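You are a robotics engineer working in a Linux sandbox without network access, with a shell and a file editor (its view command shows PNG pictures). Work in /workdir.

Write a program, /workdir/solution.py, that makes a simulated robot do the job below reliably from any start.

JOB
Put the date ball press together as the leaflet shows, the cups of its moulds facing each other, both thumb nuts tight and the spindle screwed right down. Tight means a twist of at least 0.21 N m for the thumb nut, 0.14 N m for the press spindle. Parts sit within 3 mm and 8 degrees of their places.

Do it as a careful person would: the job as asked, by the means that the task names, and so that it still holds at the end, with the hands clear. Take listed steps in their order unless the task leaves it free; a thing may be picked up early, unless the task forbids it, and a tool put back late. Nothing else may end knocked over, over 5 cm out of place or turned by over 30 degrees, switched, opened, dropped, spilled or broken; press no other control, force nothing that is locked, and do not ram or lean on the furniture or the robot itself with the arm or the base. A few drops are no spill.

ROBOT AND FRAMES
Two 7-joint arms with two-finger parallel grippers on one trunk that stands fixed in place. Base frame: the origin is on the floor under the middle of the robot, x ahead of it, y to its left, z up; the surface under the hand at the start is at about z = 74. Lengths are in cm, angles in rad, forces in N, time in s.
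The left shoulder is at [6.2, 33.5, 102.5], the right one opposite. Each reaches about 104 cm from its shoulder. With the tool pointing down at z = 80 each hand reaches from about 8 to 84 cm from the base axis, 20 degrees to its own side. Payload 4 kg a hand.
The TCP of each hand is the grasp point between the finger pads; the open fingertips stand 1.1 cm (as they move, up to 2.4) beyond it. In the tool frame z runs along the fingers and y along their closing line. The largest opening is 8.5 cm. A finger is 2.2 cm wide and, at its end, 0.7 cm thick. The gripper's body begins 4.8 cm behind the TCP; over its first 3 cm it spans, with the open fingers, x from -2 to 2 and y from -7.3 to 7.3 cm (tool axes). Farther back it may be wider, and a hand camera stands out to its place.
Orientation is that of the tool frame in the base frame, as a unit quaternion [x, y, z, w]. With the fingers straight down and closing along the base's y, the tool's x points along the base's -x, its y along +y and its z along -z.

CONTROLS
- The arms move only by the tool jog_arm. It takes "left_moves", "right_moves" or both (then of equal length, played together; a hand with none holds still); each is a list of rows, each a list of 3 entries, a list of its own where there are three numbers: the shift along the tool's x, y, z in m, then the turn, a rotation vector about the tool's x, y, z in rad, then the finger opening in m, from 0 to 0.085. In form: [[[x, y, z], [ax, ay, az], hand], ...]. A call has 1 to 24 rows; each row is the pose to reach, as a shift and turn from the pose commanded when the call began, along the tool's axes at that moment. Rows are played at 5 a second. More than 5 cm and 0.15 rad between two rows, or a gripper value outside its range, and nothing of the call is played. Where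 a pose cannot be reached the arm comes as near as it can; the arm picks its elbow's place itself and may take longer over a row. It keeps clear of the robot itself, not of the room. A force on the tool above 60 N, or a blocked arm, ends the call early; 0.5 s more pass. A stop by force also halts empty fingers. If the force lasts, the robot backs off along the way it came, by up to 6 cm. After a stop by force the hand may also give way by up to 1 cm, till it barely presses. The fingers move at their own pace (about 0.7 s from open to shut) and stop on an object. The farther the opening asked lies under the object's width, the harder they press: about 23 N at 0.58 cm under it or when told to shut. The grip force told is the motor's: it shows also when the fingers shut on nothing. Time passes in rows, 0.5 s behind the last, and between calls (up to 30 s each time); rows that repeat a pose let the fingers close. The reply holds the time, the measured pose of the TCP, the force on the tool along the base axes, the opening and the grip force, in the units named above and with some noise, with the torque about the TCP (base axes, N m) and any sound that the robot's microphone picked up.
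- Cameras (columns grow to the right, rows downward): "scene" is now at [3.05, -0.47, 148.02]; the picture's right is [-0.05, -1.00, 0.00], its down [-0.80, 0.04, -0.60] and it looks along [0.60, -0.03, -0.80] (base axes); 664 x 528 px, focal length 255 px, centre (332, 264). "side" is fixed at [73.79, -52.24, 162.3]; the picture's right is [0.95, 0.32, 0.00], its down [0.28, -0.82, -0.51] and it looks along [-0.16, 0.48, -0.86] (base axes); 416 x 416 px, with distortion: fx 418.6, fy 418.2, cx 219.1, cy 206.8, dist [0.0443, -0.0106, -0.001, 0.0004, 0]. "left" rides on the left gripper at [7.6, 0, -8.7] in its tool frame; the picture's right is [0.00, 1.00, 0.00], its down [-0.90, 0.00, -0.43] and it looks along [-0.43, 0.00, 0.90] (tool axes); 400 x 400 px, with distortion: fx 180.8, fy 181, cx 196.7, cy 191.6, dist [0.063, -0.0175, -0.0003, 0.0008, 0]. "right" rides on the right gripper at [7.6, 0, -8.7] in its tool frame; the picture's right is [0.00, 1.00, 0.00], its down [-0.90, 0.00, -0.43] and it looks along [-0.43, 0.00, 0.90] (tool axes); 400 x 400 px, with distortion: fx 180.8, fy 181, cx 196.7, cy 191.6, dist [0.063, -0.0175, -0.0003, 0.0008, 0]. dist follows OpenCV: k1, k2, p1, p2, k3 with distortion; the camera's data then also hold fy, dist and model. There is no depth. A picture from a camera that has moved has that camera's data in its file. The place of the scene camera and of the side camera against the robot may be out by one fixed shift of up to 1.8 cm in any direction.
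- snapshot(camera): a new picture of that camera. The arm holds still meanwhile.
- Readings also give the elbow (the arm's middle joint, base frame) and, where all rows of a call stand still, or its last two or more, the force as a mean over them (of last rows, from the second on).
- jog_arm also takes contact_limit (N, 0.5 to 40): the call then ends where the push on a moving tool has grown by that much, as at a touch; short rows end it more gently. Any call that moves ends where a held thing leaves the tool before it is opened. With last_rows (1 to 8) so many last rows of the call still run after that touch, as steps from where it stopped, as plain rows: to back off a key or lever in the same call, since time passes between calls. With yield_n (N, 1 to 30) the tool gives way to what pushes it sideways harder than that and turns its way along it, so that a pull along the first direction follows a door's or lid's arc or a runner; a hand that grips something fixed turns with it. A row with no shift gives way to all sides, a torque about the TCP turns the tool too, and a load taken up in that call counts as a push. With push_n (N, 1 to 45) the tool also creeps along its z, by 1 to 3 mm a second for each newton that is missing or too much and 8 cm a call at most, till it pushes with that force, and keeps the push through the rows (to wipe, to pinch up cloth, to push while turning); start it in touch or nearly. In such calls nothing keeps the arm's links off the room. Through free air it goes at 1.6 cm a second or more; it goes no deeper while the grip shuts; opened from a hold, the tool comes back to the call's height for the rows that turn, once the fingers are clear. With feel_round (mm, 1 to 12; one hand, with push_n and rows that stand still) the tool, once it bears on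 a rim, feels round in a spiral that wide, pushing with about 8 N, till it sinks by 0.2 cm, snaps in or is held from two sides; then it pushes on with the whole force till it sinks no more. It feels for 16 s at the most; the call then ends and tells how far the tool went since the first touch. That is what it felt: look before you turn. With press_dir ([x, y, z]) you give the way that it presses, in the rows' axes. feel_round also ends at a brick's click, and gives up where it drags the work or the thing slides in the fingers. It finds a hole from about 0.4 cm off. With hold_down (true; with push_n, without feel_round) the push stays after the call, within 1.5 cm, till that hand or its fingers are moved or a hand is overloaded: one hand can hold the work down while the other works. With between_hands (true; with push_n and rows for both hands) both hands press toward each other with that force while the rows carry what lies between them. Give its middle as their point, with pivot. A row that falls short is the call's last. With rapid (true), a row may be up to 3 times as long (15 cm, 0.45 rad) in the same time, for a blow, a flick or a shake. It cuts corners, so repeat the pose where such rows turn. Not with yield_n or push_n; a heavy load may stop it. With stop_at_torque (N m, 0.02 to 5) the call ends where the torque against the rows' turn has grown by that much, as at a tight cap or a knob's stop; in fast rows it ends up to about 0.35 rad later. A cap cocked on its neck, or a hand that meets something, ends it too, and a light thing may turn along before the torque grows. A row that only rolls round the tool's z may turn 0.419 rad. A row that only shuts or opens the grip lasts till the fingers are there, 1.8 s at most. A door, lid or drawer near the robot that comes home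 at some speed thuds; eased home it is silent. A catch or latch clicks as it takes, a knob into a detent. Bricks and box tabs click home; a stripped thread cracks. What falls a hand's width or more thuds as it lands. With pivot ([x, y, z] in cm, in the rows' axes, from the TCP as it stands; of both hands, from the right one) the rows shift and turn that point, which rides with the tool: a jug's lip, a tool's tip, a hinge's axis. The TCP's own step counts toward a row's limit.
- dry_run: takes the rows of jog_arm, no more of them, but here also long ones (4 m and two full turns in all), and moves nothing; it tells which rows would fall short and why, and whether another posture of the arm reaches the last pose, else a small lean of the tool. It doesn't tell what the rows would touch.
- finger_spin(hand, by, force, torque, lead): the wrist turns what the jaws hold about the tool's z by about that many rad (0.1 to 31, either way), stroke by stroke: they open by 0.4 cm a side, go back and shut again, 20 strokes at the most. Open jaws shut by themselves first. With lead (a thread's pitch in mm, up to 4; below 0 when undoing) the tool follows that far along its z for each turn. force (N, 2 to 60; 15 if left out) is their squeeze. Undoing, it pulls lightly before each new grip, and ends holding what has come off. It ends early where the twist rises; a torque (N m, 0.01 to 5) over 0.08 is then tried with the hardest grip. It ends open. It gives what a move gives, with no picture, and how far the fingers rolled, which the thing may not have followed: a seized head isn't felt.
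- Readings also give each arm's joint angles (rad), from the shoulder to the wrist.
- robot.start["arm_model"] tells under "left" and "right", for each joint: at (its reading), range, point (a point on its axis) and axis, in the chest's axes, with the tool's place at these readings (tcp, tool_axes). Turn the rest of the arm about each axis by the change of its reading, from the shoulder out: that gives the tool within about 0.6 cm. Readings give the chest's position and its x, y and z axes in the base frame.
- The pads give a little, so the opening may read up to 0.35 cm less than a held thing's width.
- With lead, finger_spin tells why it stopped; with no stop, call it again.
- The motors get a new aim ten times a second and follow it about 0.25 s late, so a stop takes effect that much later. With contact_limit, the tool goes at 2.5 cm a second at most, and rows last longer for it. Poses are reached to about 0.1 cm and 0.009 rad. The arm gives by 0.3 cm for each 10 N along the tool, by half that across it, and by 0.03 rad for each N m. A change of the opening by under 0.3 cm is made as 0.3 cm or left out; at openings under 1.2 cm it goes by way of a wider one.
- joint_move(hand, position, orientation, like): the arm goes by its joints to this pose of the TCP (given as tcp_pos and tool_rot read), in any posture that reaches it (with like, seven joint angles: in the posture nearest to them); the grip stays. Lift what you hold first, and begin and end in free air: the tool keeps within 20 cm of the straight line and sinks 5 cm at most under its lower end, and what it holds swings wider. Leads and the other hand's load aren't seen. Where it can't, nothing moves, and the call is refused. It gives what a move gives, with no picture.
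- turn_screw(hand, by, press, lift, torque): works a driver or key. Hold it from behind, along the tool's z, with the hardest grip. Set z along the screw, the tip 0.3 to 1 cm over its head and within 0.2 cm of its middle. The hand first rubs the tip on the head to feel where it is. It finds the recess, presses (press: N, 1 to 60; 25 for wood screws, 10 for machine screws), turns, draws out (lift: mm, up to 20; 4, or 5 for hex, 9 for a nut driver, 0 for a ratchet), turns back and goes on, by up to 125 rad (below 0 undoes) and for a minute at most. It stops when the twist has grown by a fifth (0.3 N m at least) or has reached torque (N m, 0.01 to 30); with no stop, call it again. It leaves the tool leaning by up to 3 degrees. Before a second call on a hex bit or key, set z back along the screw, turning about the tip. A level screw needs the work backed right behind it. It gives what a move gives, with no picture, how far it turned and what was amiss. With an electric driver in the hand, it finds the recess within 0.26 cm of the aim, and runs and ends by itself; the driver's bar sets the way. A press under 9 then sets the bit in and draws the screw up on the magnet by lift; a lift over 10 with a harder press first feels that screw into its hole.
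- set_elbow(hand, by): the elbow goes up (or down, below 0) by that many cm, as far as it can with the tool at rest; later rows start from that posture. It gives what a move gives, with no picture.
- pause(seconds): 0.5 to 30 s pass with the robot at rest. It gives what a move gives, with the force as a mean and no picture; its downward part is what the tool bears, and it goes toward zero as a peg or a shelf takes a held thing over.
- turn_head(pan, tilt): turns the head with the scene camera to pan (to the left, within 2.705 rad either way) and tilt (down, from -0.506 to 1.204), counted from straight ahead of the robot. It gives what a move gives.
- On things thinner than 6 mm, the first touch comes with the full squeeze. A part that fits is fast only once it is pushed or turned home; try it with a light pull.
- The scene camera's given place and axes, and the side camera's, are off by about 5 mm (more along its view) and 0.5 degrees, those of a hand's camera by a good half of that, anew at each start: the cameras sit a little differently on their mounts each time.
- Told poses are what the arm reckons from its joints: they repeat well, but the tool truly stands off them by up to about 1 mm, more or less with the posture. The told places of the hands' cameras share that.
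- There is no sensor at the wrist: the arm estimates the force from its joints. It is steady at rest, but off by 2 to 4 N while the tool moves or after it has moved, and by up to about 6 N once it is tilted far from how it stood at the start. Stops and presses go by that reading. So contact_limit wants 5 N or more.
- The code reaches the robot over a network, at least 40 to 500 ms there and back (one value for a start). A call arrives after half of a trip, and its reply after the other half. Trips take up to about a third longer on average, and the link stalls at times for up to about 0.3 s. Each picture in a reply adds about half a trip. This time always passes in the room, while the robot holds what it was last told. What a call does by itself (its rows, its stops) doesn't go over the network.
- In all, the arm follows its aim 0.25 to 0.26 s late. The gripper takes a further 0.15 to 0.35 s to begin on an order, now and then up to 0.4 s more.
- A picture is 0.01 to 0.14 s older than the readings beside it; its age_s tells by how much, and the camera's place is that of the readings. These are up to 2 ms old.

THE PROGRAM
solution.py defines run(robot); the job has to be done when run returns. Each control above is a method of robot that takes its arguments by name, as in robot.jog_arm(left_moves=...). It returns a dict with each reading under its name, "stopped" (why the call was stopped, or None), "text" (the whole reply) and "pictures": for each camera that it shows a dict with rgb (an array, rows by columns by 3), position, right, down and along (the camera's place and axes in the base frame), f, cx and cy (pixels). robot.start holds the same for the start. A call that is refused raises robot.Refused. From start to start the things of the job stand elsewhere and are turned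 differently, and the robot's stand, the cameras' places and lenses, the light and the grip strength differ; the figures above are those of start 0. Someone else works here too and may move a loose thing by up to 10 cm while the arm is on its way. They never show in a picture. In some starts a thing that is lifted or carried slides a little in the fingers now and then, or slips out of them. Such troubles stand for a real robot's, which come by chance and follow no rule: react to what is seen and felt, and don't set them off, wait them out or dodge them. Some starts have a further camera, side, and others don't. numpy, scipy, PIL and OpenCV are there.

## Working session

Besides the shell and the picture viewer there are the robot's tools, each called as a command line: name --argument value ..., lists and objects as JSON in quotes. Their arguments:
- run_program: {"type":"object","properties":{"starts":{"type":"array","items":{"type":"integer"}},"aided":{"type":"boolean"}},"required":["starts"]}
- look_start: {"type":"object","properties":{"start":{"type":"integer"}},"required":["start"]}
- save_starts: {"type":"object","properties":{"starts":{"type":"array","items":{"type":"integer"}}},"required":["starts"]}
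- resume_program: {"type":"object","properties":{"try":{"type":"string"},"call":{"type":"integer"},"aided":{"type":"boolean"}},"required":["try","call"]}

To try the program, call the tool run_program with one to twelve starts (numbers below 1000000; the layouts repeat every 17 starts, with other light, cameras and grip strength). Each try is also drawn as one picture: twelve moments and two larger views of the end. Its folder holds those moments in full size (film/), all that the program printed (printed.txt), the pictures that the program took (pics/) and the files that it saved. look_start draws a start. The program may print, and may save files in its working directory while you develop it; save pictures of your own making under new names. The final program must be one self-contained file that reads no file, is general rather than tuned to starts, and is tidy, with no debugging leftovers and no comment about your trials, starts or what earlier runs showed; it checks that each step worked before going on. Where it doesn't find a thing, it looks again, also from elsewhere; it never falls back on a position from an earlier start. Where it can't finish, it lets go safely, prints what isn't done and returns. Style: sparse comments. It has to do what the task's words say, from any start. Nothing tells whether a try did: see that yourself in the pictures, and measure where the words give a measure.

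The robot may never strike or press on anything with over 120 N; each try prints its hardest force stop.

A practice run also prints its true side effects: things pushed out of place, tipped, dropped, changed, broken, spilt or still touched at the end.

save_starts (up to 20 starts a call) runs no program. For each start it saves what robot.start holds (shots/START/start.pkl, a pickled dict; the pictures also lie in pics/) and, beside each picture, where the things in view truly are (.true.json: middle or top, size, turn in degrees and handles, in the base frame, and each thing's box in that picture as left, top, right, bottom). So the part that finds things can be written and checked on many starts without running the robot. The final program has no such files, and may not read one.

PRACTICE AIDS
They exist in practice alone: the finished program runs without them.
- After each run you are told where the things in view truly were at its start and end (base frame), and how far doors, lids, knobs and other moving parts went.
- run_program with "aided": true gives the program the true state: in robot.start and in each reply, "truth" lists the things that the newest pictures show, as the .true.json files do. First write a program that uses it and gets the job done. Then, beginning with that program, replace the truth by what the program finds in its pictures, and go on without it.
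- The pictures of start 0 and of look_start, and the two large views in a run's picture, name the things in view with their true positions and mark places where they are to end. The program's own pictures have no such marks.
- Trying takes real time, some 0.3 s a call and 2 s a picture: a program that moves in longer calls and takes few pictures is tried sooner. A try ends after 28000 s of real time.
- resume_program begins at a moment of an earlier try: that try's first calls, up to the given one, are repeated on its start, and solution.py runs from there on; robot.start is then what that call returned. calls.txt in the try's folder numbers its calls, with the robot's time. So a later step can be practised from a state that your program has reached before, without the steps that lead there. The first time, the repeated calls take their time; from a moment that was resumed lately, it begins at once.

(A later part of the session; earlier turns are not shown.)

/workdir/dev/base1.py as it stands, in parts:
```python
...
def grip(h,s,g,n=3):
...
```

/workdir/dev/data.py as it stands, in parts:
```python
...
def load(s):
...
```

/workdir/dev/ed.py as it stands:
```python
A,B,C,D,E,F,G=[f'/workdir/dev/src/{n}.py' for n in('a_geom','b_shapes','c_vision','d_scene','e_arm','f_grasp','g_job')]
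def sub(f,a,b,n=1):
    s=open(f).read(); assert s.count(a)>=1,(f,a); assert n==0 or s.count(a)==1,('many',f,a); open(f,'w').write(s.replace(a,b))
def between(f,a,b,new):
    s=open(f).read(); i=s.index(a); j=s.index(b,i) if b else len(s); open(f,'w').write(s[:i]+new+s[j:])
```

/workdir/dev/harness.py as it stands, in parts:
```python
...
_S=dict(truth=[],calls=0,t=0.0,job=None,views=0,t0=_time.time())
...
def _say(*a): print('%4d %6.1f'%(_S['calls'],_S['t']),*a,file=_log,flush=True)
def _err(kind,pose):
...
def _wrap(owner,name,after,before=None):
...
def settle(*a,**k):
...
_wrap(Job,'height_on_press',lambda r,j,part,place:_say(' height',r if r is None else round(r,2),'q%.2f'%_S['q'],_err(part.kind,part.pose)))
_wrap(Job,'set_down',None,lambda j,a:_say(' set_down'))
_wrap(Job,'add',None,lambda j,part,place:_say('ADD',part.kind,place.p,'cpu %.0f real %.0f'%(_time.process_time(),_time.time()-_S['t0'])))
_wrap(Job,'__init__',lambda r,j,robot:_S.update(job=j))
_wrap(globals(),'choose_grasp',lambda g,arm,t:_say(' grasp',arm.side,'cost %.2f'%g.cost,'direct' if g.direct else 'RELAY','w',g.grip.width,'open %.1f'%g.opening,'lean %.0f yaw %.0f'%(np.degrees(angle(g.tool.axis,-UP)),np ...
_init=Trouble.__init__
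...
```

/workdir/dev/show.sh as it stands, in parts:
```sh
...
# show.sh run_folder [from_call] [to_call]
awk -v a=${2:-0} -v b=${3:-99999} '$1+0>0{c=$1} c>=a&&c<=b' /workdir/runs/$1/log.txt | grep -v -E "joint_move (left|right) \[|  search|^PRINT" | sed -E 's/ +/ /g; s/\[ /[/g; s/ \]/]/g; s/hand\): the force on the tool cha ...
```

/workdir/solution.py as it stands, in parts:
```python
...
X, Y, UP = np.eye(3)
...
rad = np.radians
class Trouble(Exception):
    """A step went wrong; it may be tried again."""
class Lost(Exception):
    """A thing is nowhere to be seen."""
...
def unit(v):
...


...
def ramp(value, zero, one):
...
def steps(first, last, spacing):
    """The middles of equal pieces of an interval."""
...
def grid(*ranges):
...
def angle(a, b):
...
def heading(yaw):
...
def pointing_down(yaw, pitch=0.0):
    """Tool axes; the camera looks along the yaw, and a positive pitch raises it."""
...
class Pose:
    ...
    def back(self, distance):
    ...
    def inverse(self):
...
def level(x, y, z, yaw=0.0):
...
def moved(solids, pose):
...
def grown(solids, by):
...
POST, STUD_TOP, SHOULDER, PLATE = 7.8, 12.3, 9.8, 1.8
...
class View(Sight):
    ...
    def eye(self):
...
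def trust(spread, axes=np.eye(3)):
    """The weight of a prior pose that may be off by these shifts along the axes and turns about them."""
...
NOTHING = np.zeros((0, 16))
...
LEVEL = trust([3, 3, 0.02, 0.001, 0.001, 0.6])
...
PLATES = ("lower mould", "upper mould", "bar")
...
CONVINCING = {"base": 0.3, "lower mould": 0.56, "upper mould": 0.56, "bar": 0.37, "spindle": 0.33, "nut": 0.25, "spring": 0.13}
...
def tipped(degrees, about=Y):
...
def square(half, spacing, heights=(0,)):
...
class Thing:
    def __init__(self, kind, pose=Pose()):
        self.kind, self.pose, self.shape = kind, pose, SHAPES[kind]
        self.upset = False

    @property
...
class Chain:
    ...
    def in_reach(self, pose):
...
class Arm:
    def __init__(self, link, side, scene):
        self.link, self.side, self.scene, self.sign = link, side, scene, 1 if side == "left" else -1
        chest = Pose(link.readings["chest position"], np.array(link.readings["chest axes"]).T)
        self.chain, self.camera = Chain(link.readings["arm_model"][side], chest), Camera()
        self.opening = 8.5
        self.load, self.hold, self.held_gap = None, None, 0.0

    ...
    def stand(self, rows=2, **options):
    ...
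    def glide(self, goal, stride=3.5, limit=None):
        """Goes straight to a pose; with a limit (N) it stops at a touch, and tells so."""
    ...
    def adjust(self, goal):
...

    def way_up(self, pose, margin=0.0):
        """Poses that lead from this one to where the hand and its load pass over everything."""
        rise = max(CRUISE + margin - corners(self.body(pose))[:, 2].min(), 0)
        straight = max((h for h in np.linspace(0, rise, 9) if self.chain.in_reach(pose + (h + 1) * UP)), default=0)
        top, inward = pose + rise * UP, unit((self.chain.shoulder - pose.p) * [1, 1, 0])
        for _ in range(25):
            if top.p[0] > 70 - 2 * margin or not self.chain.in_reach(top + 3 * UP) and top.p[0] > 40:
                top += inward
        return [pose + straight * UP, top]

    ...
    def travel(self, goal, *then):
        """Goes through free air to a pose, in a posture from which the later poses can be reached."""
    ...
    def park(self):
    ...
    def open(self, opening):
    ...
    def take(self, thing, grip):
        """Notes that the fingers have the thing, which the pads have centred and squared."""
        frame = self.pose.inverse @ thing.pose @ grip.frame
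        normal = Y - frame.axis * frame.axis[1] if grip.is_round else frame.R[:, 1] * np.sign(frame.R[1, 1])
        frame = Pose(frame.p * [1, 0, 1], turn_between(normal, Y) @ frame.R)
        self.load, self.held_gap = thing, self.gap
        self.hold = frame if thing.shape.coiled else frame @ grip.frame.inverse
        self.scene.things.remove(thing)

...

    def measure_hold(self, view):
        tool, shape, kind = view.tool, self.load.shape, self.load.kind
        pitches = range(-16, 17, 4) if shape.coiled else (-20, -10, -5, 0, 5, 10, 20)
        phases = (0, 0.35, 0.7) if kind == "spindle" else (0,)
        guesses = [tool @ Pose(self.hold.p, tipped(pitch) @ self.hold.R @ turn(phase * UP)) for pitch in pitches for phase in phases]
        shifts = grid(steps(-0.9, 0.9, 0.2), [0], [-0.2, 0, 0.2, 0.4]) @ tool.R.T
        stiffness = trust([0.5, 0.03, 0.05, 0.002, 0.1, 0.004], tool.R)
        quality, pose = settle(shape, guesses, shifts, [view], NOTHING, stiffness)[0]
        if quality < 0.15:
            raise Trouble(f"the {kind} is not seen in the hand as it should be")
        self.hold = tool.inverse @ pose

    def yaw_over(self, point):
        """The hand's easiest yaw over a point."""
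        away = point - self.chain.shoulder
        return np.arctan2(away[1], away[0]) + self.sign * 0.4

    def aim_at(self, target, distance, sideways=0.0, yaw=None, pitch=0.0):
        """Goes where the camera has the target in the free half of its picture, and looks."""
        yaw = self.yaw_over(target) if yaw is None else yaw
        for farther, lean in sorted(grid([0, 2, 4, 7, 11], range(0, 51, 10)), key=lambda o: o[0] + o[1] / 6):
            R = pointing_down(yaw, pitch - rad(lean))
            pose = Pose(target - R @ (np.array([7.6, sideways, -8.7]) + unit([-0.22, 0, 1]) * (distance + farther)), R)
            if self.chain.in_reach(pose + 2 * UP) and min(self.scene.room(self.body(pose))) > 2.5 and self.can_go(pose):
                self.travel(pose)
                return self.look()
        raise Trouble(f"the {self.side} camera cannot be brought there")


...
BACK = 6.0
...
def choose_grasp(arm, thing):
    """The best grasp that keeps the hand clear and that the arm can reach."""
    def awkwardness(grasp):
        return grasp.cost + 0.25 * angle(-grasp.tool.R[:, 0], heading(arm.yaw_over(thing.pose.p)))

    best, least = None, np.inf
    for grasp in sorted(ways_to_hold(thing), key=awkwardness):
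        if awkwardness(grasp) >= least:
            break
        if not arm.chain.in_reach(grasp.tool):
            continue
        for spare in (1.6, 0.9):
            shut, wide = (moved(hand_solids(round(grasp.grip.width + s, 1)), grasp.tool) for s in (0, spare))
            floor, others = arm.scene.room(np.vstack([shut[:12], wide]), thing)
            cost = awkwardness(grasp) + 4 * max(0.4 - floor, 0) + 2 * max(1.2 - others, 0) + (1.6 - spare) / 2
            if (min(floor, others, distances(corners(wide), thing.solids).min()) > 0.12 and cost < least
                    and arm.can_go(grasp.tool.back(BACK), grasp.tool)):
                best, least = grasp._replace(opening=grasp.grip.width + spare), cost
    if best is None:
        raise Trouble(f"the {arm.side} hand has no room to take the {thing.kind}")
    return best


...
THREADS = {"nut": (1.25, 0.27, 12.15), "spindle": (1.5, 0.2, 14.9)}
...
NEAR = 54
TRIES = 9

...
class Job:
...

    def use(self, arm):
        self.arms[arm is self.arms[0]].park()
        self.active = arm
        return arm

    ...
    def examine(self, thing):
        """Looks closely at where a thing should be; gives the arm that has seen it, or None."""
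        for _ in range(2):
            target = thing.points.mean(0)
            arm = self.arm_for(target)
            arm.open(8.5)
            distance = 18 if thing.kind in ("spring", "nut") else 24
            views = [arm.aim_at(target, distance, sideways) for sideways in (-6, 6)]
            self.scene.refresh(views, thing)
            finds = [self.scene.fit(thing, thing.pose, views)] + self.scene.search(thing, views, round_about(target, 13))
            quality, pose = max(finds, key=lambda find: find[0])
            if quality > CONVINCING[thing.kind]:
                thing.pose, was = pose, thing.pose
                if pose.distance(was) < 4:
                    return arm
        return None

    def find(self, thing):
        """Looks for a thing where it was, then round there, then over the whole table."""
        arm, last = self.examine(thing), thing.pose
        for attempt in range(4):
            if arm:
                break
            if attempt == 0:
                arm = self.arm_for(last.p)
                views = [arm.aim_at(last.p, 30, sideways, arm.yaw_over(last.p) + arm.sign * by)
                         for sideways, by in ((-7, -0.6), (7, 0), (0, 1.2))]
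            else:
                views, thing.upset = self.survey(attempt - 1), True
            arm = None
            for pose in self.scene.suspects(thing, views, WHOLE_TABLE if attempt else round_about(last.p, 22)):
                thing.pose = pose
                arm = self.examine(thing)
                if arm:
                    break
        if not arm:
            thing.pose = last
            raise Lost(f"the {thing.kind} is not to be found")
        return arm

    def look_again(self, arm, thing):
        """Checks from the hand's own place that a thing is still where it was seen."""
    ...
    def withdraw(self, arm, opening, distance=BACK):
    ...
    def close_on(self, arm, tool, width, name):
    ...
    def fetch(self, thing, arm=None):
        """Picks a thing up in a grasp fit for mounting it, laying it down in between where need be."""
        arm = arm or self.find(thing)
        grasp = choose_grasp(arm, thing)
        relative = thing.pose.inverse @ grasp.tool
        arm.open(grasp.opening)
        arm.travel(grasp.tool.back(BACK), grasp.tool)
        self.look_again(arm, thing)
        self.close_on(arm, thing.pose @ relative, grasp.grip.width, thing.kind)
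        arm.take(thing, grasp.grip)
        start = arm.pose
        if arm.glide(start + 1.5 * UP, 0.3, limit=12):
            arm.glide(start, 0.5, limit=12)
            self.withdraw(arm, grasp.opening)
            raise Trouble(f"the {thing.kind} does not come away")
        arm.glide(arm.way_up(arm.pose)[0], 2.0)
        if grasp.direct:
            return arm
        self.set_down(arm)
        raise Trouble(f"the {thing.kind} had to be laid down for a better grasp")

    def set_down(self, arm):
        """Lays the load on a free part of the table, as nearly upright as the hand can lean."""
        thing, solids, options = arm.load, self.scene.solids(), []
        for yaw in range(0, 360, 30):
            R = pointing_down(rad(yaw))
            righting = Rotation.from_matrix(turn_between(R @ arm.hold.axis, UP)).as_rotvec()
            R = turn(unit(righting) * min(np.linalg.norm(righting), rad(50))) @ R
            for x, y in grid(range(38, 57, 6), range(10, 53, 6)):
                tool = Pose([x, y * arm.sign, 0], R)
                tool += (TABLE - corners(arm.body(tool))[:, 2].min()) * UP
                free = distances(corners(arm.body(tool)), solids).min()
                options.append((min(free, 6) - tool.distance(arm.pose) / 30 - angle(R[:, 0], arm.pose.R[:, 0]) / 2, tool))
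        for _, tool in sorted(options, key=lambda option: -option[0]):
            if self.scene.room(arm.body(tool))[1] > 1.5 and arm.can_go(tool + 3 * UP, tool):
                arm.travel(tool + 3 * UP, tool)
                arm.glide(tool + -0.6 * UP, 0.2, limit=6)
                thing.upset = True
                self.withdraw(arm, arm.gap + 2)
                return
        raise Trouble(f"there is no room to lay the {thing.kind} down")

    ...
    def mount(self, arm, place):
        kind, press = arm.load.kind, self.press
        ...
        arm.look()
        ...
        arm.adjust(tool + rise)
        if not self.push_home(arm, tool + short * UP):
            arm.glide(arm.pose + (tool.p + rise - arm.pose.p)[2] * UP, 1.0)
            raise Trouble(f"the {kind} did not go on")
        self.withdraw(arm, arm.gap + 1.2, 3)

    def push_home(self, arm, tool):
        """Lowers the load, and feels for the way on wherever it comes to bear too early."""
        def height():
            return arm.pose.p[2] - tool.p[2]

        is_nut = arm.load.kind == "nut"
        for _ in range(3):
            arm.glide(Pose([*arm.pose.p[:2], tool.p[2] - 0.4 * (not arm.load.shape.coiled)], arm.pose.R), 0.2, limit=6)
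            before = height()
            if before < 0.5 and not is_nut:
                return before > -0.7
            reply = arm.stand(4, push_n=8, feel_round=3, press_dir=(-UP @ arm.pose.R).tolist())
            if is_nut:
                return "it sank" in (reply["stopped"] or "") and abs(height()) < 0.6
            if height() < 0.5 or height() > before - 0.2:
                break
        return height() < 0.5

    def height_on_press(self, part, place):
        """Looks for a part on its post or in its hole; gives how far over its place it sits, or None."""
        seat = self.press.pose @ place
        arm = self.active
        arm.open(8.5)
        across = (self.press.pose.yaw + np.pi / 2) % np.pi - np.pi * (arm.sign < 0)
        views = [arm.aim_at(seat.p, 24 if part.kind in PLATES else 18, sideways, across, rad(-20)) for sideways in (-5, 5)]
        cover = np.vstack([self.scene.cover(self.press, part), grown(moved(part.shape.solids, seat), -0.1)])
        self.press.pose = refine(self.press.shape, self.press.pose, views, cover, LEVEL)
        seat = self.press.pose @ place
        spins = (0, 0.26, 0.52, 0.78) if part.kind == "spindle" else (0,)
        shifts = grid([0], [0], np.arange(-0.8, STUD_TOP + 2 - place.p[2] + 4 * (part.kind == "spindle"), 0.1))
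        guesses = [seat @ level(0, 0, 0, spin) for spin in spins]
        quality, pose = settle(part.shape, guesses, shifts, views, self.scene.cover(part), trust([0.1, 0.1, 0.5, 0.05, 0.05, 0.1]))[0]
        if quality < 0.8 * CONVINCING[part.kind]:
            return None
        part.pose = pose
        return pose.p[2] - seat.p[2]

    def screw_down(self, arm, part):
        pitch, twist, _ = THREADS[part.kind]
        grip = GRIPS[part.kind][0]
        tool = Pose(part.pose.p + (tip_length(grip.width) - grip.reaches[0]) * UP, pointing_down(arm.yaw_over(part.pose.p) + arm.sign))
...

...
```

```bash
cd /workdir/dev; cat > e1.py <<'E'
from ed import *
# hold measurement
between(E,"    def measure_hold(self, view):","    def yaw_over",'''    def measure_hold(self, view):
        tool, shape, kind = view.tool, self.load.shape, self.load.kind
        ray = unit((self.hold.p - tool.inverse(view.eye.p)) * [1, 0, 1])
        across, is_small = np.cross(Y, ray), kind in ("nut", "spring")
        if is_small:
            guesses, shifts = [self.carried], steps(-0.8, 0.8, 0.06)[:, None] * across
            stiffness = trust([0.5, 0.05, 0.002, 0.002, 0.1, 0.002], tool.R @ np.c_[across, Y, ray])
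        else:
            turns = grid([-20, -10, -5, 0, 5, 10, 20], [0, 20, 40] if kind == "spindle" else [0])
            guesses = [tool @ Pose(self.hold.p, tipped(pitch) @ self.hold.R @ tipped(spin, UP)) for pitch, spin in turns]
            shifts = grid(steps(-0.9, 0.9, 0.2), [0], [-0.2, 0, 0.2, 0.4, 0.7, 1.0])
            stiffness = trust([0.5, 0.03, 0.05, 0.002, 0.1, 0.004], tool.R)
        quality, pose = settle(shape, guesses, shifts @ tool.R.T, [view], NOTHING, stiffness)[0]
        if quality < 0.15:
            raise Trouble(f"the {kind} is not seen in the hand as it should be")
        hold, hung, self.down = tool.inverse @ pose, self.down, -tool.R[2] * [1, 0, 1]
        if is_small:
            # One view shows only the shift across its ray; a part slides the way it has been hanging.
            shift = (hold.p - self.hold.p) @ across
            down = max(hung, self.down, key=lambda way: shift * way @ across)
            has_slid = abs(shift) > 0.22 and np.sign(shift) * down @ across > 0.35
            hold = self.hold + (down * shift / (down @ across) if has_slid else 0)
        self.hold = hold

''')
sub(E,"self.load, self.hold, self.held_gap = None, None, 0.0","self.load, self.hold, self.held_gap, self.down = None, None, 0.0, UP")
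sub(E,"self.load, self.held_gap = thing, self.gap\n","self.load, self.held_gap, self.down = thing, self.gap, -self.pose.R[2] * [1, 0, 1]\n")
# aim_at: swing towards the easy yaw
between(E,"        yaw = self.yaw_over(target) if yaw is None else yaw","            if self.chain.in_reach(pose + 2",'''        easy = self.yaw_over(target)
        yaw = easy if yaw is None else yaw
        options = grid([0, 2, 4, 7, 11], range(0, 51, 10), [0, 0.5, 1] if yaw != easy else [0])
        for farther, lean, swing in sorted(options, key=lambda option: option @ [1, 1 / 6, 12]):
            R = pointing_down(yaw + swing * (easy - yaw), pitch - rad(lean))
            pose = Pose(target - R @ (np.array([7.6, sideways, -8.7]) + unit([-0.22, 0, 1]) * (distance + farther)), R)
''')
# failed grasps
sub(D,"        self.upset = False\n","        self.upset, self.failed_grasps = False, []\n")
sub(F,"""        return grasp.cost + 0.25 * angle(-grasp.tool.R[:, 0], heading(arm.yaw_over(thing.pose.p)))
""","""        likeness = sum(ramp(np.trace(grasp.tool.R.T @ R), 2.7, 3) for R in thing.failed_grasps)
        return grasp.cost + likeness + 0.25 * angle(-grasp.tool.R[:, 0], heading(arm.yaw_over(thing.pose.p)))
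""")
between(F,"    if best is None:",None,"    return best\n")
sub(F,'"""The best grasp that keeps the hand clear and that the arm can reach."""','"""The best grasp that keeps the hand clear and that the arm can reach, or None."""')
between(G,"        arm = arm or self.find(thing)\n","        arm.take(thing","""        arm = arm or self.find(thing)
        grasp = choose_grasp(arm, thing)
        if not (grasp and grasp.direct):
            second = choose_grasp(self.other(arm), thing)
            if second and (not grasp or second.cost < grasp.cost - 1):
                arm, grasp = self.use(self.other(arm)), second
        if not grasp:
            raise Trouble(f"the hands have no room to take the {thing.kind}")
        relative = thing.pose.inverse @ grasp.tool
        arm.open(grasp.opening)
        arm.travel(grasp.tool.back(BACK), grasp.tool)
        self.look_again(arm, thing)
        thing.failed_grasps.append(grasp.tool.R)
        self.close_on(arm, thing.pose @ relative, grasp.grip.width, thing.kind)
        thing.failed_grasps.clear()
""")
sub(G,"""    def use(self, arm):
        self.arms[arm is self.arms[0]].park()
""","""    def other(self, arm):
        return self.arms[arm is self.arms[0]]

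    def use(self, arm):
        self.other(arm).park()
""")
sub(G,"""                thing.pose, was = pose, thing.pose
""","""                thing.pose, was = pose, thing.pose
""")
sub(G,"""            raise Lost(f"the {thing.kind} is not to be found")
""","""            raise Lost(f"the {thing.kind} is not to be found")
        if thing.kind == "base" and thing.pose.R[:, 0] @ last.R[:, 0] < 0:
            thing.pose = thing.pose @ level(0, 0, 0, np.pi)
""")
sub(G,"""        if not self.push_home(arm, tool + short * UP):
            arm.glide(arm.pose + (tool.p + rise - arm.pose.p)[2] * UP, 1.0)
            raise Trouble(f"the {kind} did not go on")
        self.withdraw(arm, arm.gap + 1.2, 3)
""","""        is_on = self.start_thread(arm, tool) if kind in THREADS else self.push_home(arm, tool + short * UP)
        if not is_on and not arm.glide(arm.pose + (tool.p + rise - arm.pose.p)[2] * UP, 0.3, limit=10):
            raise Trouble(f"the {kind} did not go on")
        self.withdraw(arm, arm.gap + 1.2, 3)
""")
between(G,"    def push_home(self, arm, tool):","    def screw_down",'''    def push_home(self, arm, tool):
        """Lowers the load, and feels for the way on wherever it comes to bear too early."""
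        def height():
            return arm.pose.p[2] - tool.p[2]

        for _ in range(3):
            arm.lower(height() + 0.4 * (not arm.load.shape.coiled))
            before = height()
            if before > 0.5:
                arm.feel_round(3)
            if not 0.5 < height() < before - 0.2:
                break
        return -0.7 < height() < 0.5 and np.linalg.norm((arm.pose.p - tool.p)[:2]) < 0.7

    def start_thread(self, arm, tool):
        """Sets the load onto its thread, which has taken it once it withstands a light pull."""
        for radius in (0, 3, 5):
            if not arm.lower(arm.pose.p[2] - tool.p[2] + 0.8):
                return False
            if radius:
                arm.feel_round(radius)
            bearing = arm.pose
            if arm.glide(bearing + 0.9 * UP, 0.1, limit=6):
                arm.glide(bearing, 0.2, limit=6)
                return True
            arm.adjust(tool + 1.2 * UP)
        return False

    def look_at_press(self, part, place):
        """Two close views of a place on the press, whose pose they correct."""
        for _ in range(2):
            arm, press, seat = self.active, self.press, self.press.pose @ place
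            arm.open(8.5)
            views = [arm.aim_at(seat.p, 24 if part.kind in PLATES else 18, sideways, arm.sign * 1.1, rad(-20)) for sideways in (-5, 5)]
            cover = np.vstack([self.scene.cover(press, part), grown(moved(part.shape.solids, seat), -0.1)])
            quality, pose = settle(press.shape, [press.pose], square(1, 0.15), views, cover, LEVEL)[0]
            if quality > CONVINCING["base"]:
                press.pose = pose
                return views
            self.find(press)
        raise Trouble("the press is not seen clearly")

    def height_on_press(self, part, place):
        """Looks for a part on its post or in its hole; gives how far over its place it sits, or None."""
        views = self.look_at_press(part, place)
        seat = self.press.pose @ place
        spins = (0, 0.26, 0.52, 0.78) if part.kind == "spindle" else (0,)
        shifts = grid([0], [0], np.arange(-0.4, STUD_TOP + 2 - place.p[2] + 4 * (part.kind == "spindle"), 0.1))
        guesses = [seat @ level(0, 0, 0, spin) for spin in spins]
        quality, pose = settle(part.shape, guesses, shifts, views, self.scene.cover(part), trust([0.1, 0.1, 0.5, 0.05, 0.05, 0.1]))[0]
        if quality < max(0.8 * CONVINCING[part.kind], 0.38):
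            return None
        part.pose = pose
        return pose.p[2] - seat.p[2]

''')
sub(E,"    def way_up(self, pose","""    def lower(self, distance):
        return self.glide(self.pose + -distance * UP, 0.2, limit=6)

    def feel_round(self, radius):
        self.stand(4, push_n=8, feel_round=radius, press_dir=(-self.pose.R[2]).tolist())

    def way_up(self, pose""")
sub(G,"""                arm.glide(tool + -0.6 * UP, 0.2, limit=6)
""","""                arm.lower(3.6)
""")
sub(G,"TRIES = 9","TRIES = 12")
H='/workdir/dev/harness.py'
sub(H,"lambda g,arm,t:_say(' grasp',","lambda g,arm,t:_say(' no grasp',arm.side) if not g else _say(' grasp',")
sub(H,"_wrap(Job,'set_down'","""_wrap(Job,'start_thread',lambda r,j,a,tool:_say(' threaded',r,a.pose.p-tool.p),lambda j,a,tool:_say(' start_thread',_err('base',j.press.pose),'off',a.pose.p-tool.p))
_wrap(Job,'look_at_press',lambda r,j,part,place:_say('  press q%.2f'%_S['q'],_err('base',j.press.pose)))
_wrap(Job,'set_down'""")
E
python3 e1.py && ./build.sh harness && python3 -c "
import ast;ast.parse(open('/workdir/solution.py').read())" && cat build.sh; cd /workdir; python3 -m pyflakes solution.py 2>&1 | head
cat > dev/sum.sh <<'E'
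#!/bin/bash
# sum.sh RUN : one block per start, troubles and steps only
for r in /workdir/runs/$1_start*; do echo "== $(basename $r): $(grep -E 'END|Error' $r/log.txt | sed -E 's/ +/ /g' | tr '\n' ' ')"
awk '/ ADD /{k=$4" "$5; sub(/ \[.*/,"",k)} /TROUBLE/{c=$1; $1=$2=$3=""; print "  " c " [" k "]" $0} /^PRINT giving/{print}' $r/log.txt | sed -E 's/ +/ /g' | cut -c1-130 | head -${N:-14}; done
E
chmod +x dev/sum.sh; dev/sum.sh 023
```

```text
1709 ../solution.py
#!/bin/bash
cd /workdir; cat dev/src/[a-g]_*.py > solution.py
for extra in "$@"; do cat dev/$extra.py >> solution.py; done
cd tmp; python3 -c "exec(open('/workdir/solution.py').read())" && wc -l ../solution.py
python3.13: No module named pyflakes
== 023_start34:  532 1362.7 END done 5 cpu 87 real 1541 
 308 [nut] the nut did not go on (q0.78)
 309 [nut] the nut slipped out of the fingers (q0.78)
 353 [nut] the press is no longer where it was (q0.00)
 390 [nut] the nut did not go on (q0.58)
 423 [nut] the nut did not go on (q0.68)
 442 [nut] the nut did not go on (q0.56)
 475 [nut] the nut did not go on (q0.59)
 492 [nut] the nut did not go on (q0.56)
 524 [nut] the nut did not go on (q0.68)
PRINT giving up: the nut did not go on; not done: nut, nut, spindle
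== 023_start37:  398 890.1 END done 6 cpu 58 real 1025 
 145 [spring] the spring slipped out of the fingers (q0.63)
 277 [bar] the bar is no longer where it was (q0.03)
 397 [nut] the right camera cannot be brought there (q0.76)
 397 [nut] the right camera cannot be brought there (q0.76)
 397 [nut] the right camera cannot be brought there (q0.76)
 397 [nut] the right camera cannot be brought there (q0.76)
 397 [nut] the right camera cannot be brought there (q0.76)
 397 [nut] the right camera cannot be brought there (q0.76)
 397 [nut] the right camera cannot be brought there (q0.76)
 397 [nut] the right camera cannot be brought there (q0.76)
 397 [nut] the right camera cannot be brought there (q0.76)
PRINT giving up: the right camera cannot be brought there; not done: nut, spindle
== 023_start50:  219 438.8 END done 1 cpu 44 real 415 
 161 [spring] the spring did not go on (q0.78)
 169 [spring] joint_move was refused: it found no way there; nothing moved (q0.90)
 186 [spring] the spring slipped out of the fingers (q0.60)
 217 [spring] the right camera cannot be brought there (q0.89)
 217 [spring] the right camera cannot be brought there (q0.89)
 217 [spring] the right camera cannot be brought there (q0.89)
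 217 [spring] the right camera cannot be brought there (q0.89)
 217 [spring] the right camera cannot be brought there (q0.89)
 217 [spring] the right camera cannot be brought there (q0.89)
PRINT giving up: the right camera cannot be brought there; not done: spring, spring, upper mould, bar, nut, nut, spindle
```

run_program --starts '[34,35,36,37,38,39,40,41,44,47,48,50]' --aided true

```text
start 34: the program ran to its end; ended at 1551 s after 441 calls; force stops 0; side effects: none; picture: runs/024_start34/film.png
truly, at the start (base frame, cm): press base middle [61.5, -7.7, 80.1], turned 156.0 degrees; lower mould middle [48.8, 25.6, 75.8], turned -47.0 degrees; upper mould middle [66.0, 25.4, 76.2], turned -92.0 degrees; bridge bar middle [74.2, 31.4, 76.1], turned -106.0 degrees; coil spring middle [57.8, -24.3, 76.2], turned -5.0 degrees; coil spring middle [71.7, -38.3, 76.2], turned -29.0 degrees; thumb nut middle [72.1, -23.5, 75.7], turned -24.0 degrees; thumb nut middle [67.3, -34.9, 75.7], turned 83.0 degrees; press spindle middle [60.0, -29.3, 78.3], turned 83.0 degrees; peg board middle [67.4, -30.3, 75.6], turned -97.0 degrees; mould board middle [65.7, 25.4, 74.5], turned -92.0 degrees
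truly, at the end (base frame, cm): press base middle [47.4, -2.6, 80.1], turned 159.0 degrees; lower mould middle [47.4, -2.5, 76.9], turned -21.0 degrees; upper mould middle [47.3, -2.6, 81.6], turned -21.0 degrees; bridge bar middle [47.4, -2.6, 84.9], turned -21.0 degrees; coil spring middle [40.2, 0.2, 79.2], turned -3.0 degrees; coil spring middle [54.7, -5.4, 79.2], turned -19.0 degrees; thumb nut middle [54.7, -5.4, 85.9], turned -47.0 degrees; thumb nut middle [40.1, 0.2, 85.9], turned 59.0 degrees; press spindle middle [47.4, -2.6, 86.3], turned 67.0 degrees; peg board middle [67.4, -30.3, 75.6], turned -97.0 degrees; mould board middle [65.7, 25.4, 74.5], turned -92.0 degrees

start 35: the program ran to its end; ended at 1426 s after 445 calls; force stops 0; side effects: none; picture: runs/024_start35/film.png
truly, at the start (base frame, cm): press base middle [67.8, 4.9, 80.1], turned -177.0 degrees; lower mould middle [47.9, 33.8, 75.9], turned 180.0 degrees; upper mould middle [63.3, 33.4, 76.2], turned 79.0 degrees; bridge bar middle [76.7, 36.2, 75.9], turned -126.0 degrees; coil spring middle [73.5, -24.5, 76.2], turned 29.0 degrees; coil spring middle [78.7, -19.9, 74.9], turned 88.0 degrees; thumb nut middle [67.3, -14.5, 75.7], turned 63.0 degrees; thumb nut middle [62.7, -19.4, 75.7], turned -114.0 degrees; press spindle middle [54.0, -15.1, 77.5], turned 140.0 degrees; mould board middle [62.5, 31.5, 74.5], turned -93.0 degrees; peg board middle [63.9, -17.9, 75.6], turned -92.0 degrees
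truly, at the end (base frame, cm): press base middle [48.6, 2.9, 80.1], turned -173.0 degrees; lower mould middle [48.6, 2.9, 76.9], turned -173.0 degrees; upper mould middle [48.5, 2.9, 81.6], turned 6.0 degrees; bridge bar middle [48.7, 2.9, 84.9], turned -173.0 degrees; coil spring middle [56.3, 3.8, 79.2], turned 24.0 degrees; coil spring middle [40.9, 2.0, 79.2], turned 74.0 degrees; thumb nut middle [40.8, 2.0, 85.9], turned 25.0 degrees; thumb nut middle [56.3, 3.8, 85.9], turned -127.0 degrees; press spindle middle [48.7, 2.8, 86.3], turned -144.0 degrees; mould board middle [62.5, 31.5, 74.5], turned -93.0 degrees

start 36: the program ran to its end; ended at 1429 s after 449 calls; force stops 0; side effects: none; picture: runs/024_start36/film.png
truly, at the start (base frame, cm): press base middle [68.0, 1.9, 80.1], turned -140.0 degrees; lower mould middle [45.8, 29.4, 75.6], turned -113.0 degrees; upper mould middle [63.7, 28.4, 76.2], turned -89.0 degrees; bridge bar middle [57.8, 26.7, 76.1], turned 96.0 degrees; coil spring middle [72.0, -14.7, 75.2], turned -41.0 degrees; coil spring middle [69.4, -27.4, 76.2], turned 42.0 degrees; thumb nut middle [67.8, -20.1, 75.7], turned 121.0 degrees; thumb nut middle [64.2, -25.6, 75.7], turned -74.0 degrees; press spindle middle [57.7, -23.0, 78.3], turned 85.0 degrees; peg board middle [65.2, -23.7, 75.6], turned -95.0 degrees; mould board middle [63.4, 28.4, 74.5], turned -89.0 degrees; leaflet middle [91.9, 5.8, 87.3], turned -91.0 degrees
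truly, at the end (base frame, cm): press base middle [48.4, 0.2, 80.1], turned -178.0 degrees; lower mould middle [48.4, 0.3, 76.9], turned -178.0 degrees; upper mould middle [48.4, 0.3, 81.6], turned -177.0 degrees; bridge bar middle [48.4, 0.2, 84.9], turned -177.0 degrees; coil spring middle [40.7, -0.1, 79.2], turned -51.0 degrees; coil spring middle [56.2, 0.6, 79.2], turned 39.0 degrees; thumb nut middle [40.7, -0.1, 85.9], turned 87.0 degrees; thumb nut middle [56.2, 0.6, 85.9], turned -105.0 degrees; press spindle middle [46.6, -18.8, 77.3], turned 36.0 degrees; mould board middle [63.4, 28.4, 74.5], turned -89.0 degrees; peg board middle [65.2, -23.7, 75.6], turned -95.0 degrees

start 37: the program ran to its end; ended at 1500 s after 475 calls; force stops 0; side effects: none; picture: runs/024_start37/film.png
truly, at the start (base frame, cm): press base middle [60.0, 0.2, 80.1], turned 111.0 degrees; lower mould middle [42.2, 24.9, 75.8], turned 156.0 degrees; upper mould middle [59.6, 26.0, 76.2], turned -88.0 degrees; bridge bar middle [73.8, 34.3, 75.8], turned -120.0 degrees; coil spring middle [74.1, -20.7, 74.9], turned 90.0 degrees; coil spring middle [66.4, -33.4, 75.2], turned -107.0 degrees; thumb nut middle [63.2, -14.7, 75.3], turned -101.0 degrees; thumb nut middle [56.2, -25.6, 75.7], turned 167.0 degrees; press spindle middle [48.4, -22.7, 77.5], turned -10.0 degrees; peg board middle [59.5, -24.0, 75.6], turned -90.0 degrees; mould board middle [59.3, 26.0, 74.5], turned -88.0 degrees
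truly, at the end (base frame, cm): press base middle [47.7, -0.6, 80.1], turned 160.0 degrees; lower mould middle [47.7, -0.5, 76.9], turned 160.0 degrees; upper mould middle [47.7, -0.6, 81.6], turned -20.0 degrees; bridge bar middle [47.7, -0.6, 84.9], turned 160.0 degrees; coil spring middle [55.0, -3.3, 79.2], turned -59.0 degrees; coil spring middle [40.4, 2.1, 79.2], turned -117.0 degrees; thumb nut middle [55.0, -3.2, 85.9], turned -139.0 degrees; thumb nut middle [40.4, 2.1, 85.9], turned 136.0 degrees; press spindle middle [34.5, -12.1, 77.3], turned 93.0 degrees; mould board middle [59.3, 26.0, 74.5], turned -88.0 degrees; peg board middle [59.5, -24.0, 75.6], turned -90.0 degrees

start 38: the program ran to its end; ended at 1678 s after 565 calls; force stops 0; side effects: none; picture: runs/024_start38/film.png
truly, at the start (base frame, cm): press base middle [62.6, -5.0, 80.1], turned 74.0 degrees; lower mould middle [50.0, 25.0, 75.8], turned -9.0 degrees; upper mould middle [66.2, 24.3, 76.2], turned -98.0 degrees; bridge bar middle [78.5, 16.0, 75.8], turned -94.0 degrees; coil spring middle [50.6, -25.6, 75.2], turned 0.0 degrees; coil spring middle [75.8, -32.0, 76.2], turned 70.0 degrees; thumb nut middle [60.5, -23.3, 75.7], turned 23.0 degrees; thumb nut middle [64.7, -38.5, 74.9], turned 13.0 degrees; press spindle middle [57.0, -29.0, 78.3], turned 90.0 degrees; peg board middle [64.5, -29.0, 75.6], turned -90.0 degrees; mould board middle [65.9, 24.4, 74.5], turned -98.0 degrees
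truly, at the end (base frame, cm): press base middle [47.9, 0.5, 80.1], turned 4.0 degrees; lower mould middle [47.9, 0.5, 76.9], turned 4.0 degrees; upper mould middle [48.0, 0.4, 81.6], turned -176.0 degrees; bridge bar middle [48.0, 0.4, 84.9], turned -176.0 degrees; coil spring middle [55.7, 1.0, 79.2], turned 3.0 degrees; coil spring middle [40.1, -0.1, 79.2], turned 64.0 degrees; thumb nut middle [55.7, 1.1, 85.9], turned -4.0 degrees; thumb nut middle [40.2, -0.1, 85.9], turned -15.0 degrees; press spindle middle [48.0, 0.4, 86.3], turned -27.0 degrees; peg board middle [64.5, -29.0, 75.6], turned -90.0 degrees; mould board middle [65.9, 24.4, 74.5], turned -98.0 degrees

start 39: the program ran to its end; ended at 1899 s after 788 calls; force stops 0; side effects: none; picture: runs/024_start39/film.png
truly, at the start (base frame, cm): press base middle [67.1, 5.4, 80.1], turned 15.0 degrees; lower mould middle [56.2, 34.6, 76.1], turned -107.0 degrees; upper mould middle [64.6, 32.0, 76.2], turned -107.0 degrees; bridge bar middle [76.3, 37.1, 76.1], turned 100.0 degrees; coil spring middle [60.1, -7.4, 76.2], turned 155.0 degrees; coil spring middle [49.2, -15.8, 74.9], turned 90.0 degrees; thumb nut middle [62.6, -11.8, 75.7], turned 73.0 degrees; thumb nut middle [65.0, -18.5, 75.7], turned 90.0 degrees; press spindle middle [57.0, -14.0, 78.3], turned 90.0 degrees; peg board middle [64.5, -14.0, 75.6], turned -90.0 degrees; mould board middle [64.3, 32.1, 74.5], turned -107.0 degrees
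truly, at the end (base frame, cm): press base middle [47.9, 8.6, 80.1], turned -10.0 degrees; lower mould middle [47.9, 8.5, 76.9], turned 170.0 degrees; upper mould middle [47.9, 8.6, 81.6], turned 170.0 degrees; bridge bar middle [47.9, 8.5, 84.9], turned 170.0 degrees; coil spring middle [55.6, 7.3, 79.2], turned 142.0 degrees; coil spring middle [40.3, 9.8, 79.2], turned 100.0 degrees; thumb nut middle [40.2, 9.9, 85.9], turned 67.0 degrees; thumb nut middle [55.6, 7.3, 85.9], turned 67.0 degrees; press spindle middle [38.0, -4.2, 77.3], turned -126.0 degrees; mould board middle [64.3, 32.1, 74.5], turned -107.0 degrees

start 40: the program ran to its end; ended at 2126 s after 738 calls; force stops 0; side effects: none; picture: runs/024_start40/film.png
truly, at the start (base frame, cm): press base middle [58.9, 0.2, 80.1], turned 169.0 degrees; lower mould middle [47.3, 24.3, 76.1], turned 118.0 degrees; upper mould middle [59.5, 25.6, 76.2], turned -88.0 degrees; bridge bar middle [72.8, 31.9, 76.0], turned 130.0 degrees; coil spring middle [61.3, -17.8, 76.2], turned -23.0 degrees; coil spring middle [74.0, -23.3, 74.9], turned -83.0 degrees; thumb nut middle [52.1, -21.1, 75.7], turned -159.0 degrees; thumb nut middle [62.9, -25.8, 75.7], turned 174.0 degrees; press spindle middle [45.4, -25.7, 76.5], turned -118.0 degrees; peg board middle [59.4, -25.4, 75.6], turned -81.0 degrees; mould board middle [59.2, 25.6, 74.5], turned -88.0 degrees
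truly, at the end (base frame, cm): press base middle [48.4, 0.7, 80.1], turned -178.0 degrees; lower mould middle [48.4, 0.6, 76.9], turned -177.0 degrees; upper mould middle [48.5, 0.6, 81.6], turned -178.0 degrees; bridge bar middle [48.4, 0.7, 84.9], turned -178.0 degrees; coil spring middle [56.2, 1.0, 79.2], turned 63.0 degrees; coil spring middle [40.7, 0.3, 79.2], turned -48.0 degrees; thumb nut middle [56.2, 1.0, 85.9], turned -168.0 degrees; thumb nut middle [40.6, 0.3, 85.9], turned 155.0 degrees; press spindle middle [35.2, 12.4, 77.3], turned -125.0 degrees; peg board middle [59.4, -25.4, 75.6], turned -81.0 degrees; mould board middle [59.2, 25.6, 74.5], turned -88.0 degrees

start 41: the program ran to its end; ended at 1793 s after 586 calls; force stops 0; side effects: none; picture: runs/024_start41/film.png
truly, at the start (base frame, cm): press base middle [69.4, 9.0, 80.1], turned -176.0 degrees; lower mould middle [49.2, 30.3, 75.9], turned 166.0 degrees; upper mould middle [63.9, 29.5, 76.2], turned -88.0 degrees; bridge bar middle [70.9, 36.1, 76.1], turned -78.0 degrees; coil spring middle [74.7, -26.5, 75.2], turned -168.0 degrees; coil spring middle [70.3, -18.1, 76.2], turned -142.0 degrees; thumb nut middle [65.5, -13.3, 75.7], turned 95.0 degrees; thumb nut middle [66.1, -27.1, 74.9], turned -153.0 degrees; press spindle middle [54.6, -20.2, 77.5], turned 60.0 degrees; mould board middle [63.6, 29.4, 74.5], turned -88.0 degrees; peg board middle [63.8, -17.8, 75.6], turned -85.0 degrees
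truly, at the end (base frame, cm): press base middle [47.3, 2.8, 80.1], turned -161.0 degrees; lower mould middle [47.3, 2.7, 76.9], turned -161.0 degrees; upper mould middle [47.4, 2.7, 81.6], turned -161.0 degrees; bridge bar middle [47.2, 2.8, 84.9], turned -161.0 degrees; coil spring middle [39.9, 0.2, 79.2], turned -148.0 degrees; coil spring middle [54.7, 5.3, 79.2], turned -154.0 degrees; thumb nut middle [54.7, 5.3, 85.9], turned 96.0 degrees; thumb nut middle [39.9, 0.2, 85.9], turned -171.0 degrees; press spindle middle [39.5, -9.4, 77.3], turned 91.0 degrees; mould board middle [63.6, 29.4, 74.5], turned -88.0 degrees

start 44: the program ran to its end; ended at 1875 s after 570 calls; force stops 0; side effects: none; picture: runs/024_start44/film.png
truly, at the start (base frame, cm): press base middle [62.5, -0.5, 80.1], turned -99.0 degrees; lower mould middle [42.9, 28.1, 75.8], turned -17.0 degrees; upper mould middle [60.5, 29.0, 76.2], turned -94.0 degrees; bridge bar middle [74.2, 20.0, 75.5], turned 80.0 degrees; coil spring middle [44.5, -24.2, 74.9], turned -89.0 degrees; coil spring middle [66.9, -24.7, 76.2], turned 84.0 degrees; thumb nut middle [62.4, -19.4, 75.7], turned 5.0 degrees; thumb nut middle [61.3, -33.8, 74.9], turned 76.0 degrees; press spindle middle [59.3, -23.6, 77.5], turned 40.0 degrees; peg board middle [59.6, -24.2, 75.6], turned -89.0 degrees; mould board middle [60.2, 29.0, 74.5], turned -94.0 degrees; leaflet middle [88.7, -1.5, 87.3], turned -92.0 degrees
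truly, at the end (base frame, cm): press base middle [48.1, 1.7, 80.1], turned -168.0 degrees; lower mould middle [48.2, 1.7, 76.9], turned 12.0 degrees; upper mould middle [48.1, 1.8, 81.6], turned -168.0 degrees; bridge bar middle [48.1, 1.7, 84.9], turned -169.0 degrees; coil spring middle [55.7, 3.3, 79.2], turned -174.0 degrees; coil spring middle [40.5, 0.2, 79.2], turned 40.0 degrees; thumb nut middle [40.5, 0.1, 85.9], turned -45.0 degrees; thumb nut middle [55.8, 3.4, 85.9], turned -120.0 degrees; press spindle middle [53.4, -5.2, 77.3], turned 66.0 degrees; mould board middle [60.2, 29.0, 74.5], turned -94.0 degrees; peg board middle [59.6, -24.2, 75.6], turned -89.0 degrees

start 47: the program ran to its end; ended at 1573 s after 492 calls; force stops 0; side effects: none; picture: runs/024_start47/film.png
truly, at the start (base frame, cm): press base middle [67.3, -14.0, 80.1], turned -20.0 degrees; lower mould middle [52.6, 23.9, 75.1], turned 94.0 degrees; upper mould middle [72.6, 18.0, 76.2], turned 85.0 degrees; bridge bar middle [78.5, 20.1, 76.1], turned -93.0 degrees; coil spring middle [83.4, -34.9, 75.2], turned -11.0 degrees; coil spring middle [71.0, -33.6, 76.2], turned 82.0 degrees; thumb nut middle [70.0, -29.5, 75.7], turned 90.0 degrees; thumb nut middle [70.0, -38.5, 75.7], turned 90.0 degrees; press spindle middle [57.9, -32.1, 77.5], turned 142.0 degrees; mould board middle [70.0, 20.6, 74.5], turned -94.0 degrees; peg board middle [69.5, -34.0, 75.6], turned -90.0 degrees
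truly, at the end (base frame, cm): press base middle [47.1, -4.3, 80.1], turned -27.0 degrees; lower mould middle [47.1, -4.3, 76.9], turned 152.0 degrees; upper mould middle [47.1, -4.2, 81.6], turned 153.0 degrees; bridge bar middle [47.1, -4.3, 84.9], turned -27.0 degrees; coil spring middle [54.1, -7.8, 79.2], turned -13.0 degrees; coil spring middle [40.2, -0.6, 79.2], turned 85.0 degrees; thumb nut middle [40.2, -0.7, 85.9], turned 71.0 degrees; thumb nut middle [54.0, -7.9, 85.9], turned 56.0 degrees; press spindle middle [31.0, -9.2, 77.3], turned 175.0 degrees; peg board middle [69.5, -34.0, 75.6], turned -90.0 degrees

start 48: the program ran to its end; ended at 1726 s after 536 calls; force stops 0; side effects: none; picture: runs/024_start48/film.png
truly, at the start (base frame, cm): press base middle [60.6, -3.8, 80.1], turned 177.0 degrees; lower mould middle [50.3, 22.1, 76.1], turned -93.0 degrees; upper mould middle [57.0, 19.9, 76.2], turned -97.0 degrees; bridge bar middle [70.0, 19.5, 76.1], turned -53.0 degrees; coil spring middle [44.3, -23.9, 74.9], turned -89.0 degrees; coil spring middle [68.8, -29.0, 76.2], turned 23.0 degrees; thumb nut middle [61.8, -19.6, 75.2], turned -57.0 degrees; thumb nut middle [62.1, -34.5, 75.7], turned 23.0 degrees; press spindle middle [52.0, -29.0, 78.3], turned 90.0 degrees; peg board middle [59.5, -29.0, 75.6], turned -90.0 degrees; mould board middle [58.8, 21.6, 74.5], turned -93.0 degrees
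truly, at the end (base frame, cm): press base middle [47.8, -1.3, 80.1], turned 171.0 degrees; lower mould middle [47.8, -1.2, 76.9], turned -9.0 degrees; upper mould middle [47.9, -1.3, 81.6], turned -9.0 degrees; bridge bar middle [47.8, -1.3, 84.9], turned -9.0 degrees; coil spring middle [40.1, 0.0, 79.2], turned -84.0 degrees; coil spring middle [55.4, -2.5, 79.2], turned 24.0 degrees; thumb nut middle [40.1, 0.0, 85.9], turned -102.0 degrees; thumb nut middle [55.5, -2.5, 85.9], turned 17.0 degrees; press spindle middle [47.8, -1.3, 86.3], turned -21.0 degrees; peg board middle [59.5, -29.0, 75.6], turned -90.0 degrees; mould board middle [58.8, 21.6, 74.5], turned -93.0 degrees

start 50: the program ran to its end; ended at 1726 s after 575 calls; force stops 0; side effects: none; picture: runs/024_start50/film.png
truly, at the start (base frame, cm): press base middle [64.7, -4.4, 80.1], turned 72.0 degrees; lower mould middle [50.5, 21.4, 75.9], turned 73.0 degrees; upper mould middle [64.4, 22.2, 76.2], turned -90.0 degrees; bridge bar middle [78.0, 22.7, 75.8], turned -97.0 degrees; coil spring middle [74.5, -40.3, 74.9], turned -177.0 degrees; coil spring middle [76.7, -21.1, 76.2], turned -65.0 degrees; thumb nut middle [66.1, -26.3, 75.7], turned 32.0 degrees; thumb nut middle [68.5, -38.7, 75.3], turned -8.0 degrees; press spindle middle [57.1, -28.3, 78.3], turned 88.0 degrees; peg board middle [64.6, -28.6, 75.6], turned -92.0 degrees; mould board middle [64.1, 22.2, 74.5], turned -90.0 degrees
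truly, at the end (base frame, cm): press base middle [47.9, 0.3, 80.1], turned 2.0 degrees; lower mould middle [47.9, 0.2, 76.9], turned 2.0 degrees; upper mould middle [47.9, 0.3, 81.6], turned -178.0 degrees; bridge bar middle [47.8, 0.2, 84.9], turned -178.0 degrees; coil spring middle [55.7, 0.6, 79.2], turned -135.0 degrees; coil spring middle [40.1, 0.0, 79.2], turned -54.0 degrees; thumb nut middle [55.7, 0.6, 85.9], turned -9.0 degrees; thumb nut middle [40.1, 0.0, 85.9], turned 33.0 degrees; press spindle middle [47.8, 0.2, 86.3], turned 47.0 degrees; peg board middle [64.6, -28.6, 75.6], turned -92.0 degrees; mould board middle [64.1, 22.2, 74.5], turned -90.0 degrees
```

```bash
cd /workdir; N=9 dev/sum.sh 024
```

```text
== 024_start34:  441 1550.9 END done 8 cpu 60 real 1770 
== 024_start35:  445 1426.0 END done 8 cpu 62 real 1799 
== 024_start36:  449 1428.4 END done 7 cpu 188 real 1675 
 393 [spindle] the spindle did not go on (q0.49)
 395 [spindle] the right arm fell short (q0.49)
 396 [spindle] the right arm fell short (q0.49)
 397 [spindle] the right arm fell short (q0.49)
 398 [spindle] the right arm fell short (q0.49)
 399 [spindle] the right arm fell short (q0.49)
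 417 [spindle] the spindle did not go on (q0.70)
 432 [spindle] the hands have no room to take the spindle (q0.67)
 436 [spindle] the hands have no room to take the spindle (q0.67)
== 024_start37:  474 1499.6 END done 7 cpu 366 real 2074 
 406 [spindle] joint_move was refused: it found no way there; nothing moved (q0.49)
 422 [spindle] the spindle did not go on (q0.79)
 437 [spindle] the hands have no room to take the spindle (q0.69)
 441 [spindle] the hands have no room to take the spindle (q0.69)
 445 [spindle] the hands have no room to take the spindle (q0.70)
 449 [spindle] the hands have no room to take the spindle (q0.69)
 453 [spindle] the hands have no room to take the spindle (q0.68)
 457 [spindle] the hands have no room to take the spindle (q0.69)
 461 [spindle] the hands have no room to take the spindle (q0.69)
== 024_start38:  565 1677.7 END done 8 cpu 70 real 2124 
 251 [bar] the bar had to be laid down for a better grasp (q0.81)
 438 [spindle] the spindle did not go on (q0.56)
 470 [spindle] the spindle did not go on (q0.37)
 518 [spindle] the spindle did not go on (q0.49)
== 024_start39:  788 1898.6 END done 7 cpu 137 real 2370 
 306 [nut] the nut is not seen at its place (q0.06)
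 466 [spindle] the spindle did not go on (q0.55)
 484 [spindle] the spindle did not go on (q0.66)
 512 [spindle] the spindle had to be laid down for a better grasp (q0.61)
 558 [spindle] the spindle did not go on (q0.68)
 588 [spindle] the spindle did not go on (q0.58)
 615 [spindle] no posture of the right arm gets there (q0.77)
 648 [spindle] the spindle did not go on (q0.63)
 686 [spindle] the spindle did not go on (q0.58)
== 024_start40:  738 2126.3 END done 7 cpu 378 real 2649 
 141 [spring] the spring is no longer where it was (q0.00)
 180 [spring] the spring is not seen at its place (q0.36)
 204 [spring] no posture of the left arm gets there (q0.62)
 274 [spring] the spring is not seen at its place (q0.26)
 309 [spring] the spring did not go on (q0.87)
 330 [spring] the spring did not go on (q0.77)
 446 [bar] the bar is not seen at its place (q0.32)
 467 [bar] the bar does not come away (q0.78)
 487 [bar] the bar does not come away (q0.82)
== 024_start41:  586 1793.1 END done 7 cpu 458 real 2404 
 265 [bar] the bar is not seen at its place (q0.19)
 516 [spindle] the spindle did not go on (q0.54)
 534 [spindle] the spindle did not go on (q0.46)
 549 [spindle] the hands have no room to take the spindle (q0.68)
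 553 [spindle] the hands have no room to take the spindle (q0.65)
 557 [spindle] the hands have no room to take the spindle (q0.67)
 561 [spindle] the hands have no room to take the spindle (q0.66)
 565 [spindle] the hands have no room to take the spindle (q0.62)
 569 [spindle] the hands have no room to take the spindle (q0.67)
== 024_start44:  568 1874.5 END done 7 cpu 533 real 2543 
 103 [lower mould] the lower mould is no longer where it was (q0.12)
 217 [spring] the spring did not go on (q0.87)
 281 [bar] no posture of the left arm gets there (q0.87)
 302 [bar] joint_move was refused: it found no way there; nothing moved (q0.83)
 310 [bar] joint_move was refused: it found no way there; nothing moved (q0.58)
 370 [nut] no posture of the right arm gets there (q0.79)
 500 [spindle] the spindle did not go on (q0.61)
 516 [spindle] the spindle did not go on (q0.35)
 531 [spindle] the hands have no room to take the spindle (q0.69)
== 024_start47:  492 1573.0 END done 7 cpu 384 real 2203 
 424 [spindle] the spindle did not go on (q0.58)
 440 [spindle] the spindle did not go on (q0.70)
 455 [spindle] the hands have no room to take the spindle (q0.20)
 459 [spindle] the hands have no room to take the spindle (q0.78)
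 463 [spindle] the hands have no room to take the spindle (q0.15)
 467 [spindle] the hands have no room to take the spindle (q0.79)
 471 [spindle] the hands have no room to take the spindle (q0.16)
 475 [spindle] the hands have no room to take the spindle (q0.19)
 479 [spindle] the hands have no room to take the spindle (q0.79)
== 024_start48:  536 1725.6 END done 8 cpu 64 real 2116 
 432 [spindle] the spindle did not go on (q0.53)
 466 [spindle] the spindle did not go on (q0.59)
== 024_start50:  575 1725.8 END done 8 cpu 74 real 2150 
 184 [spring] the spring slipped out of the fingers (q0.63)
 271 [bar] the bar had to be laid down for a better grasp (q0.75)
 453 [spindle] the spindle did not go on (q0.72)
 486 [spindle] the spindle did not go on (q0.52)
 524 [spindle] the spindle did not go on (q0.75)
```

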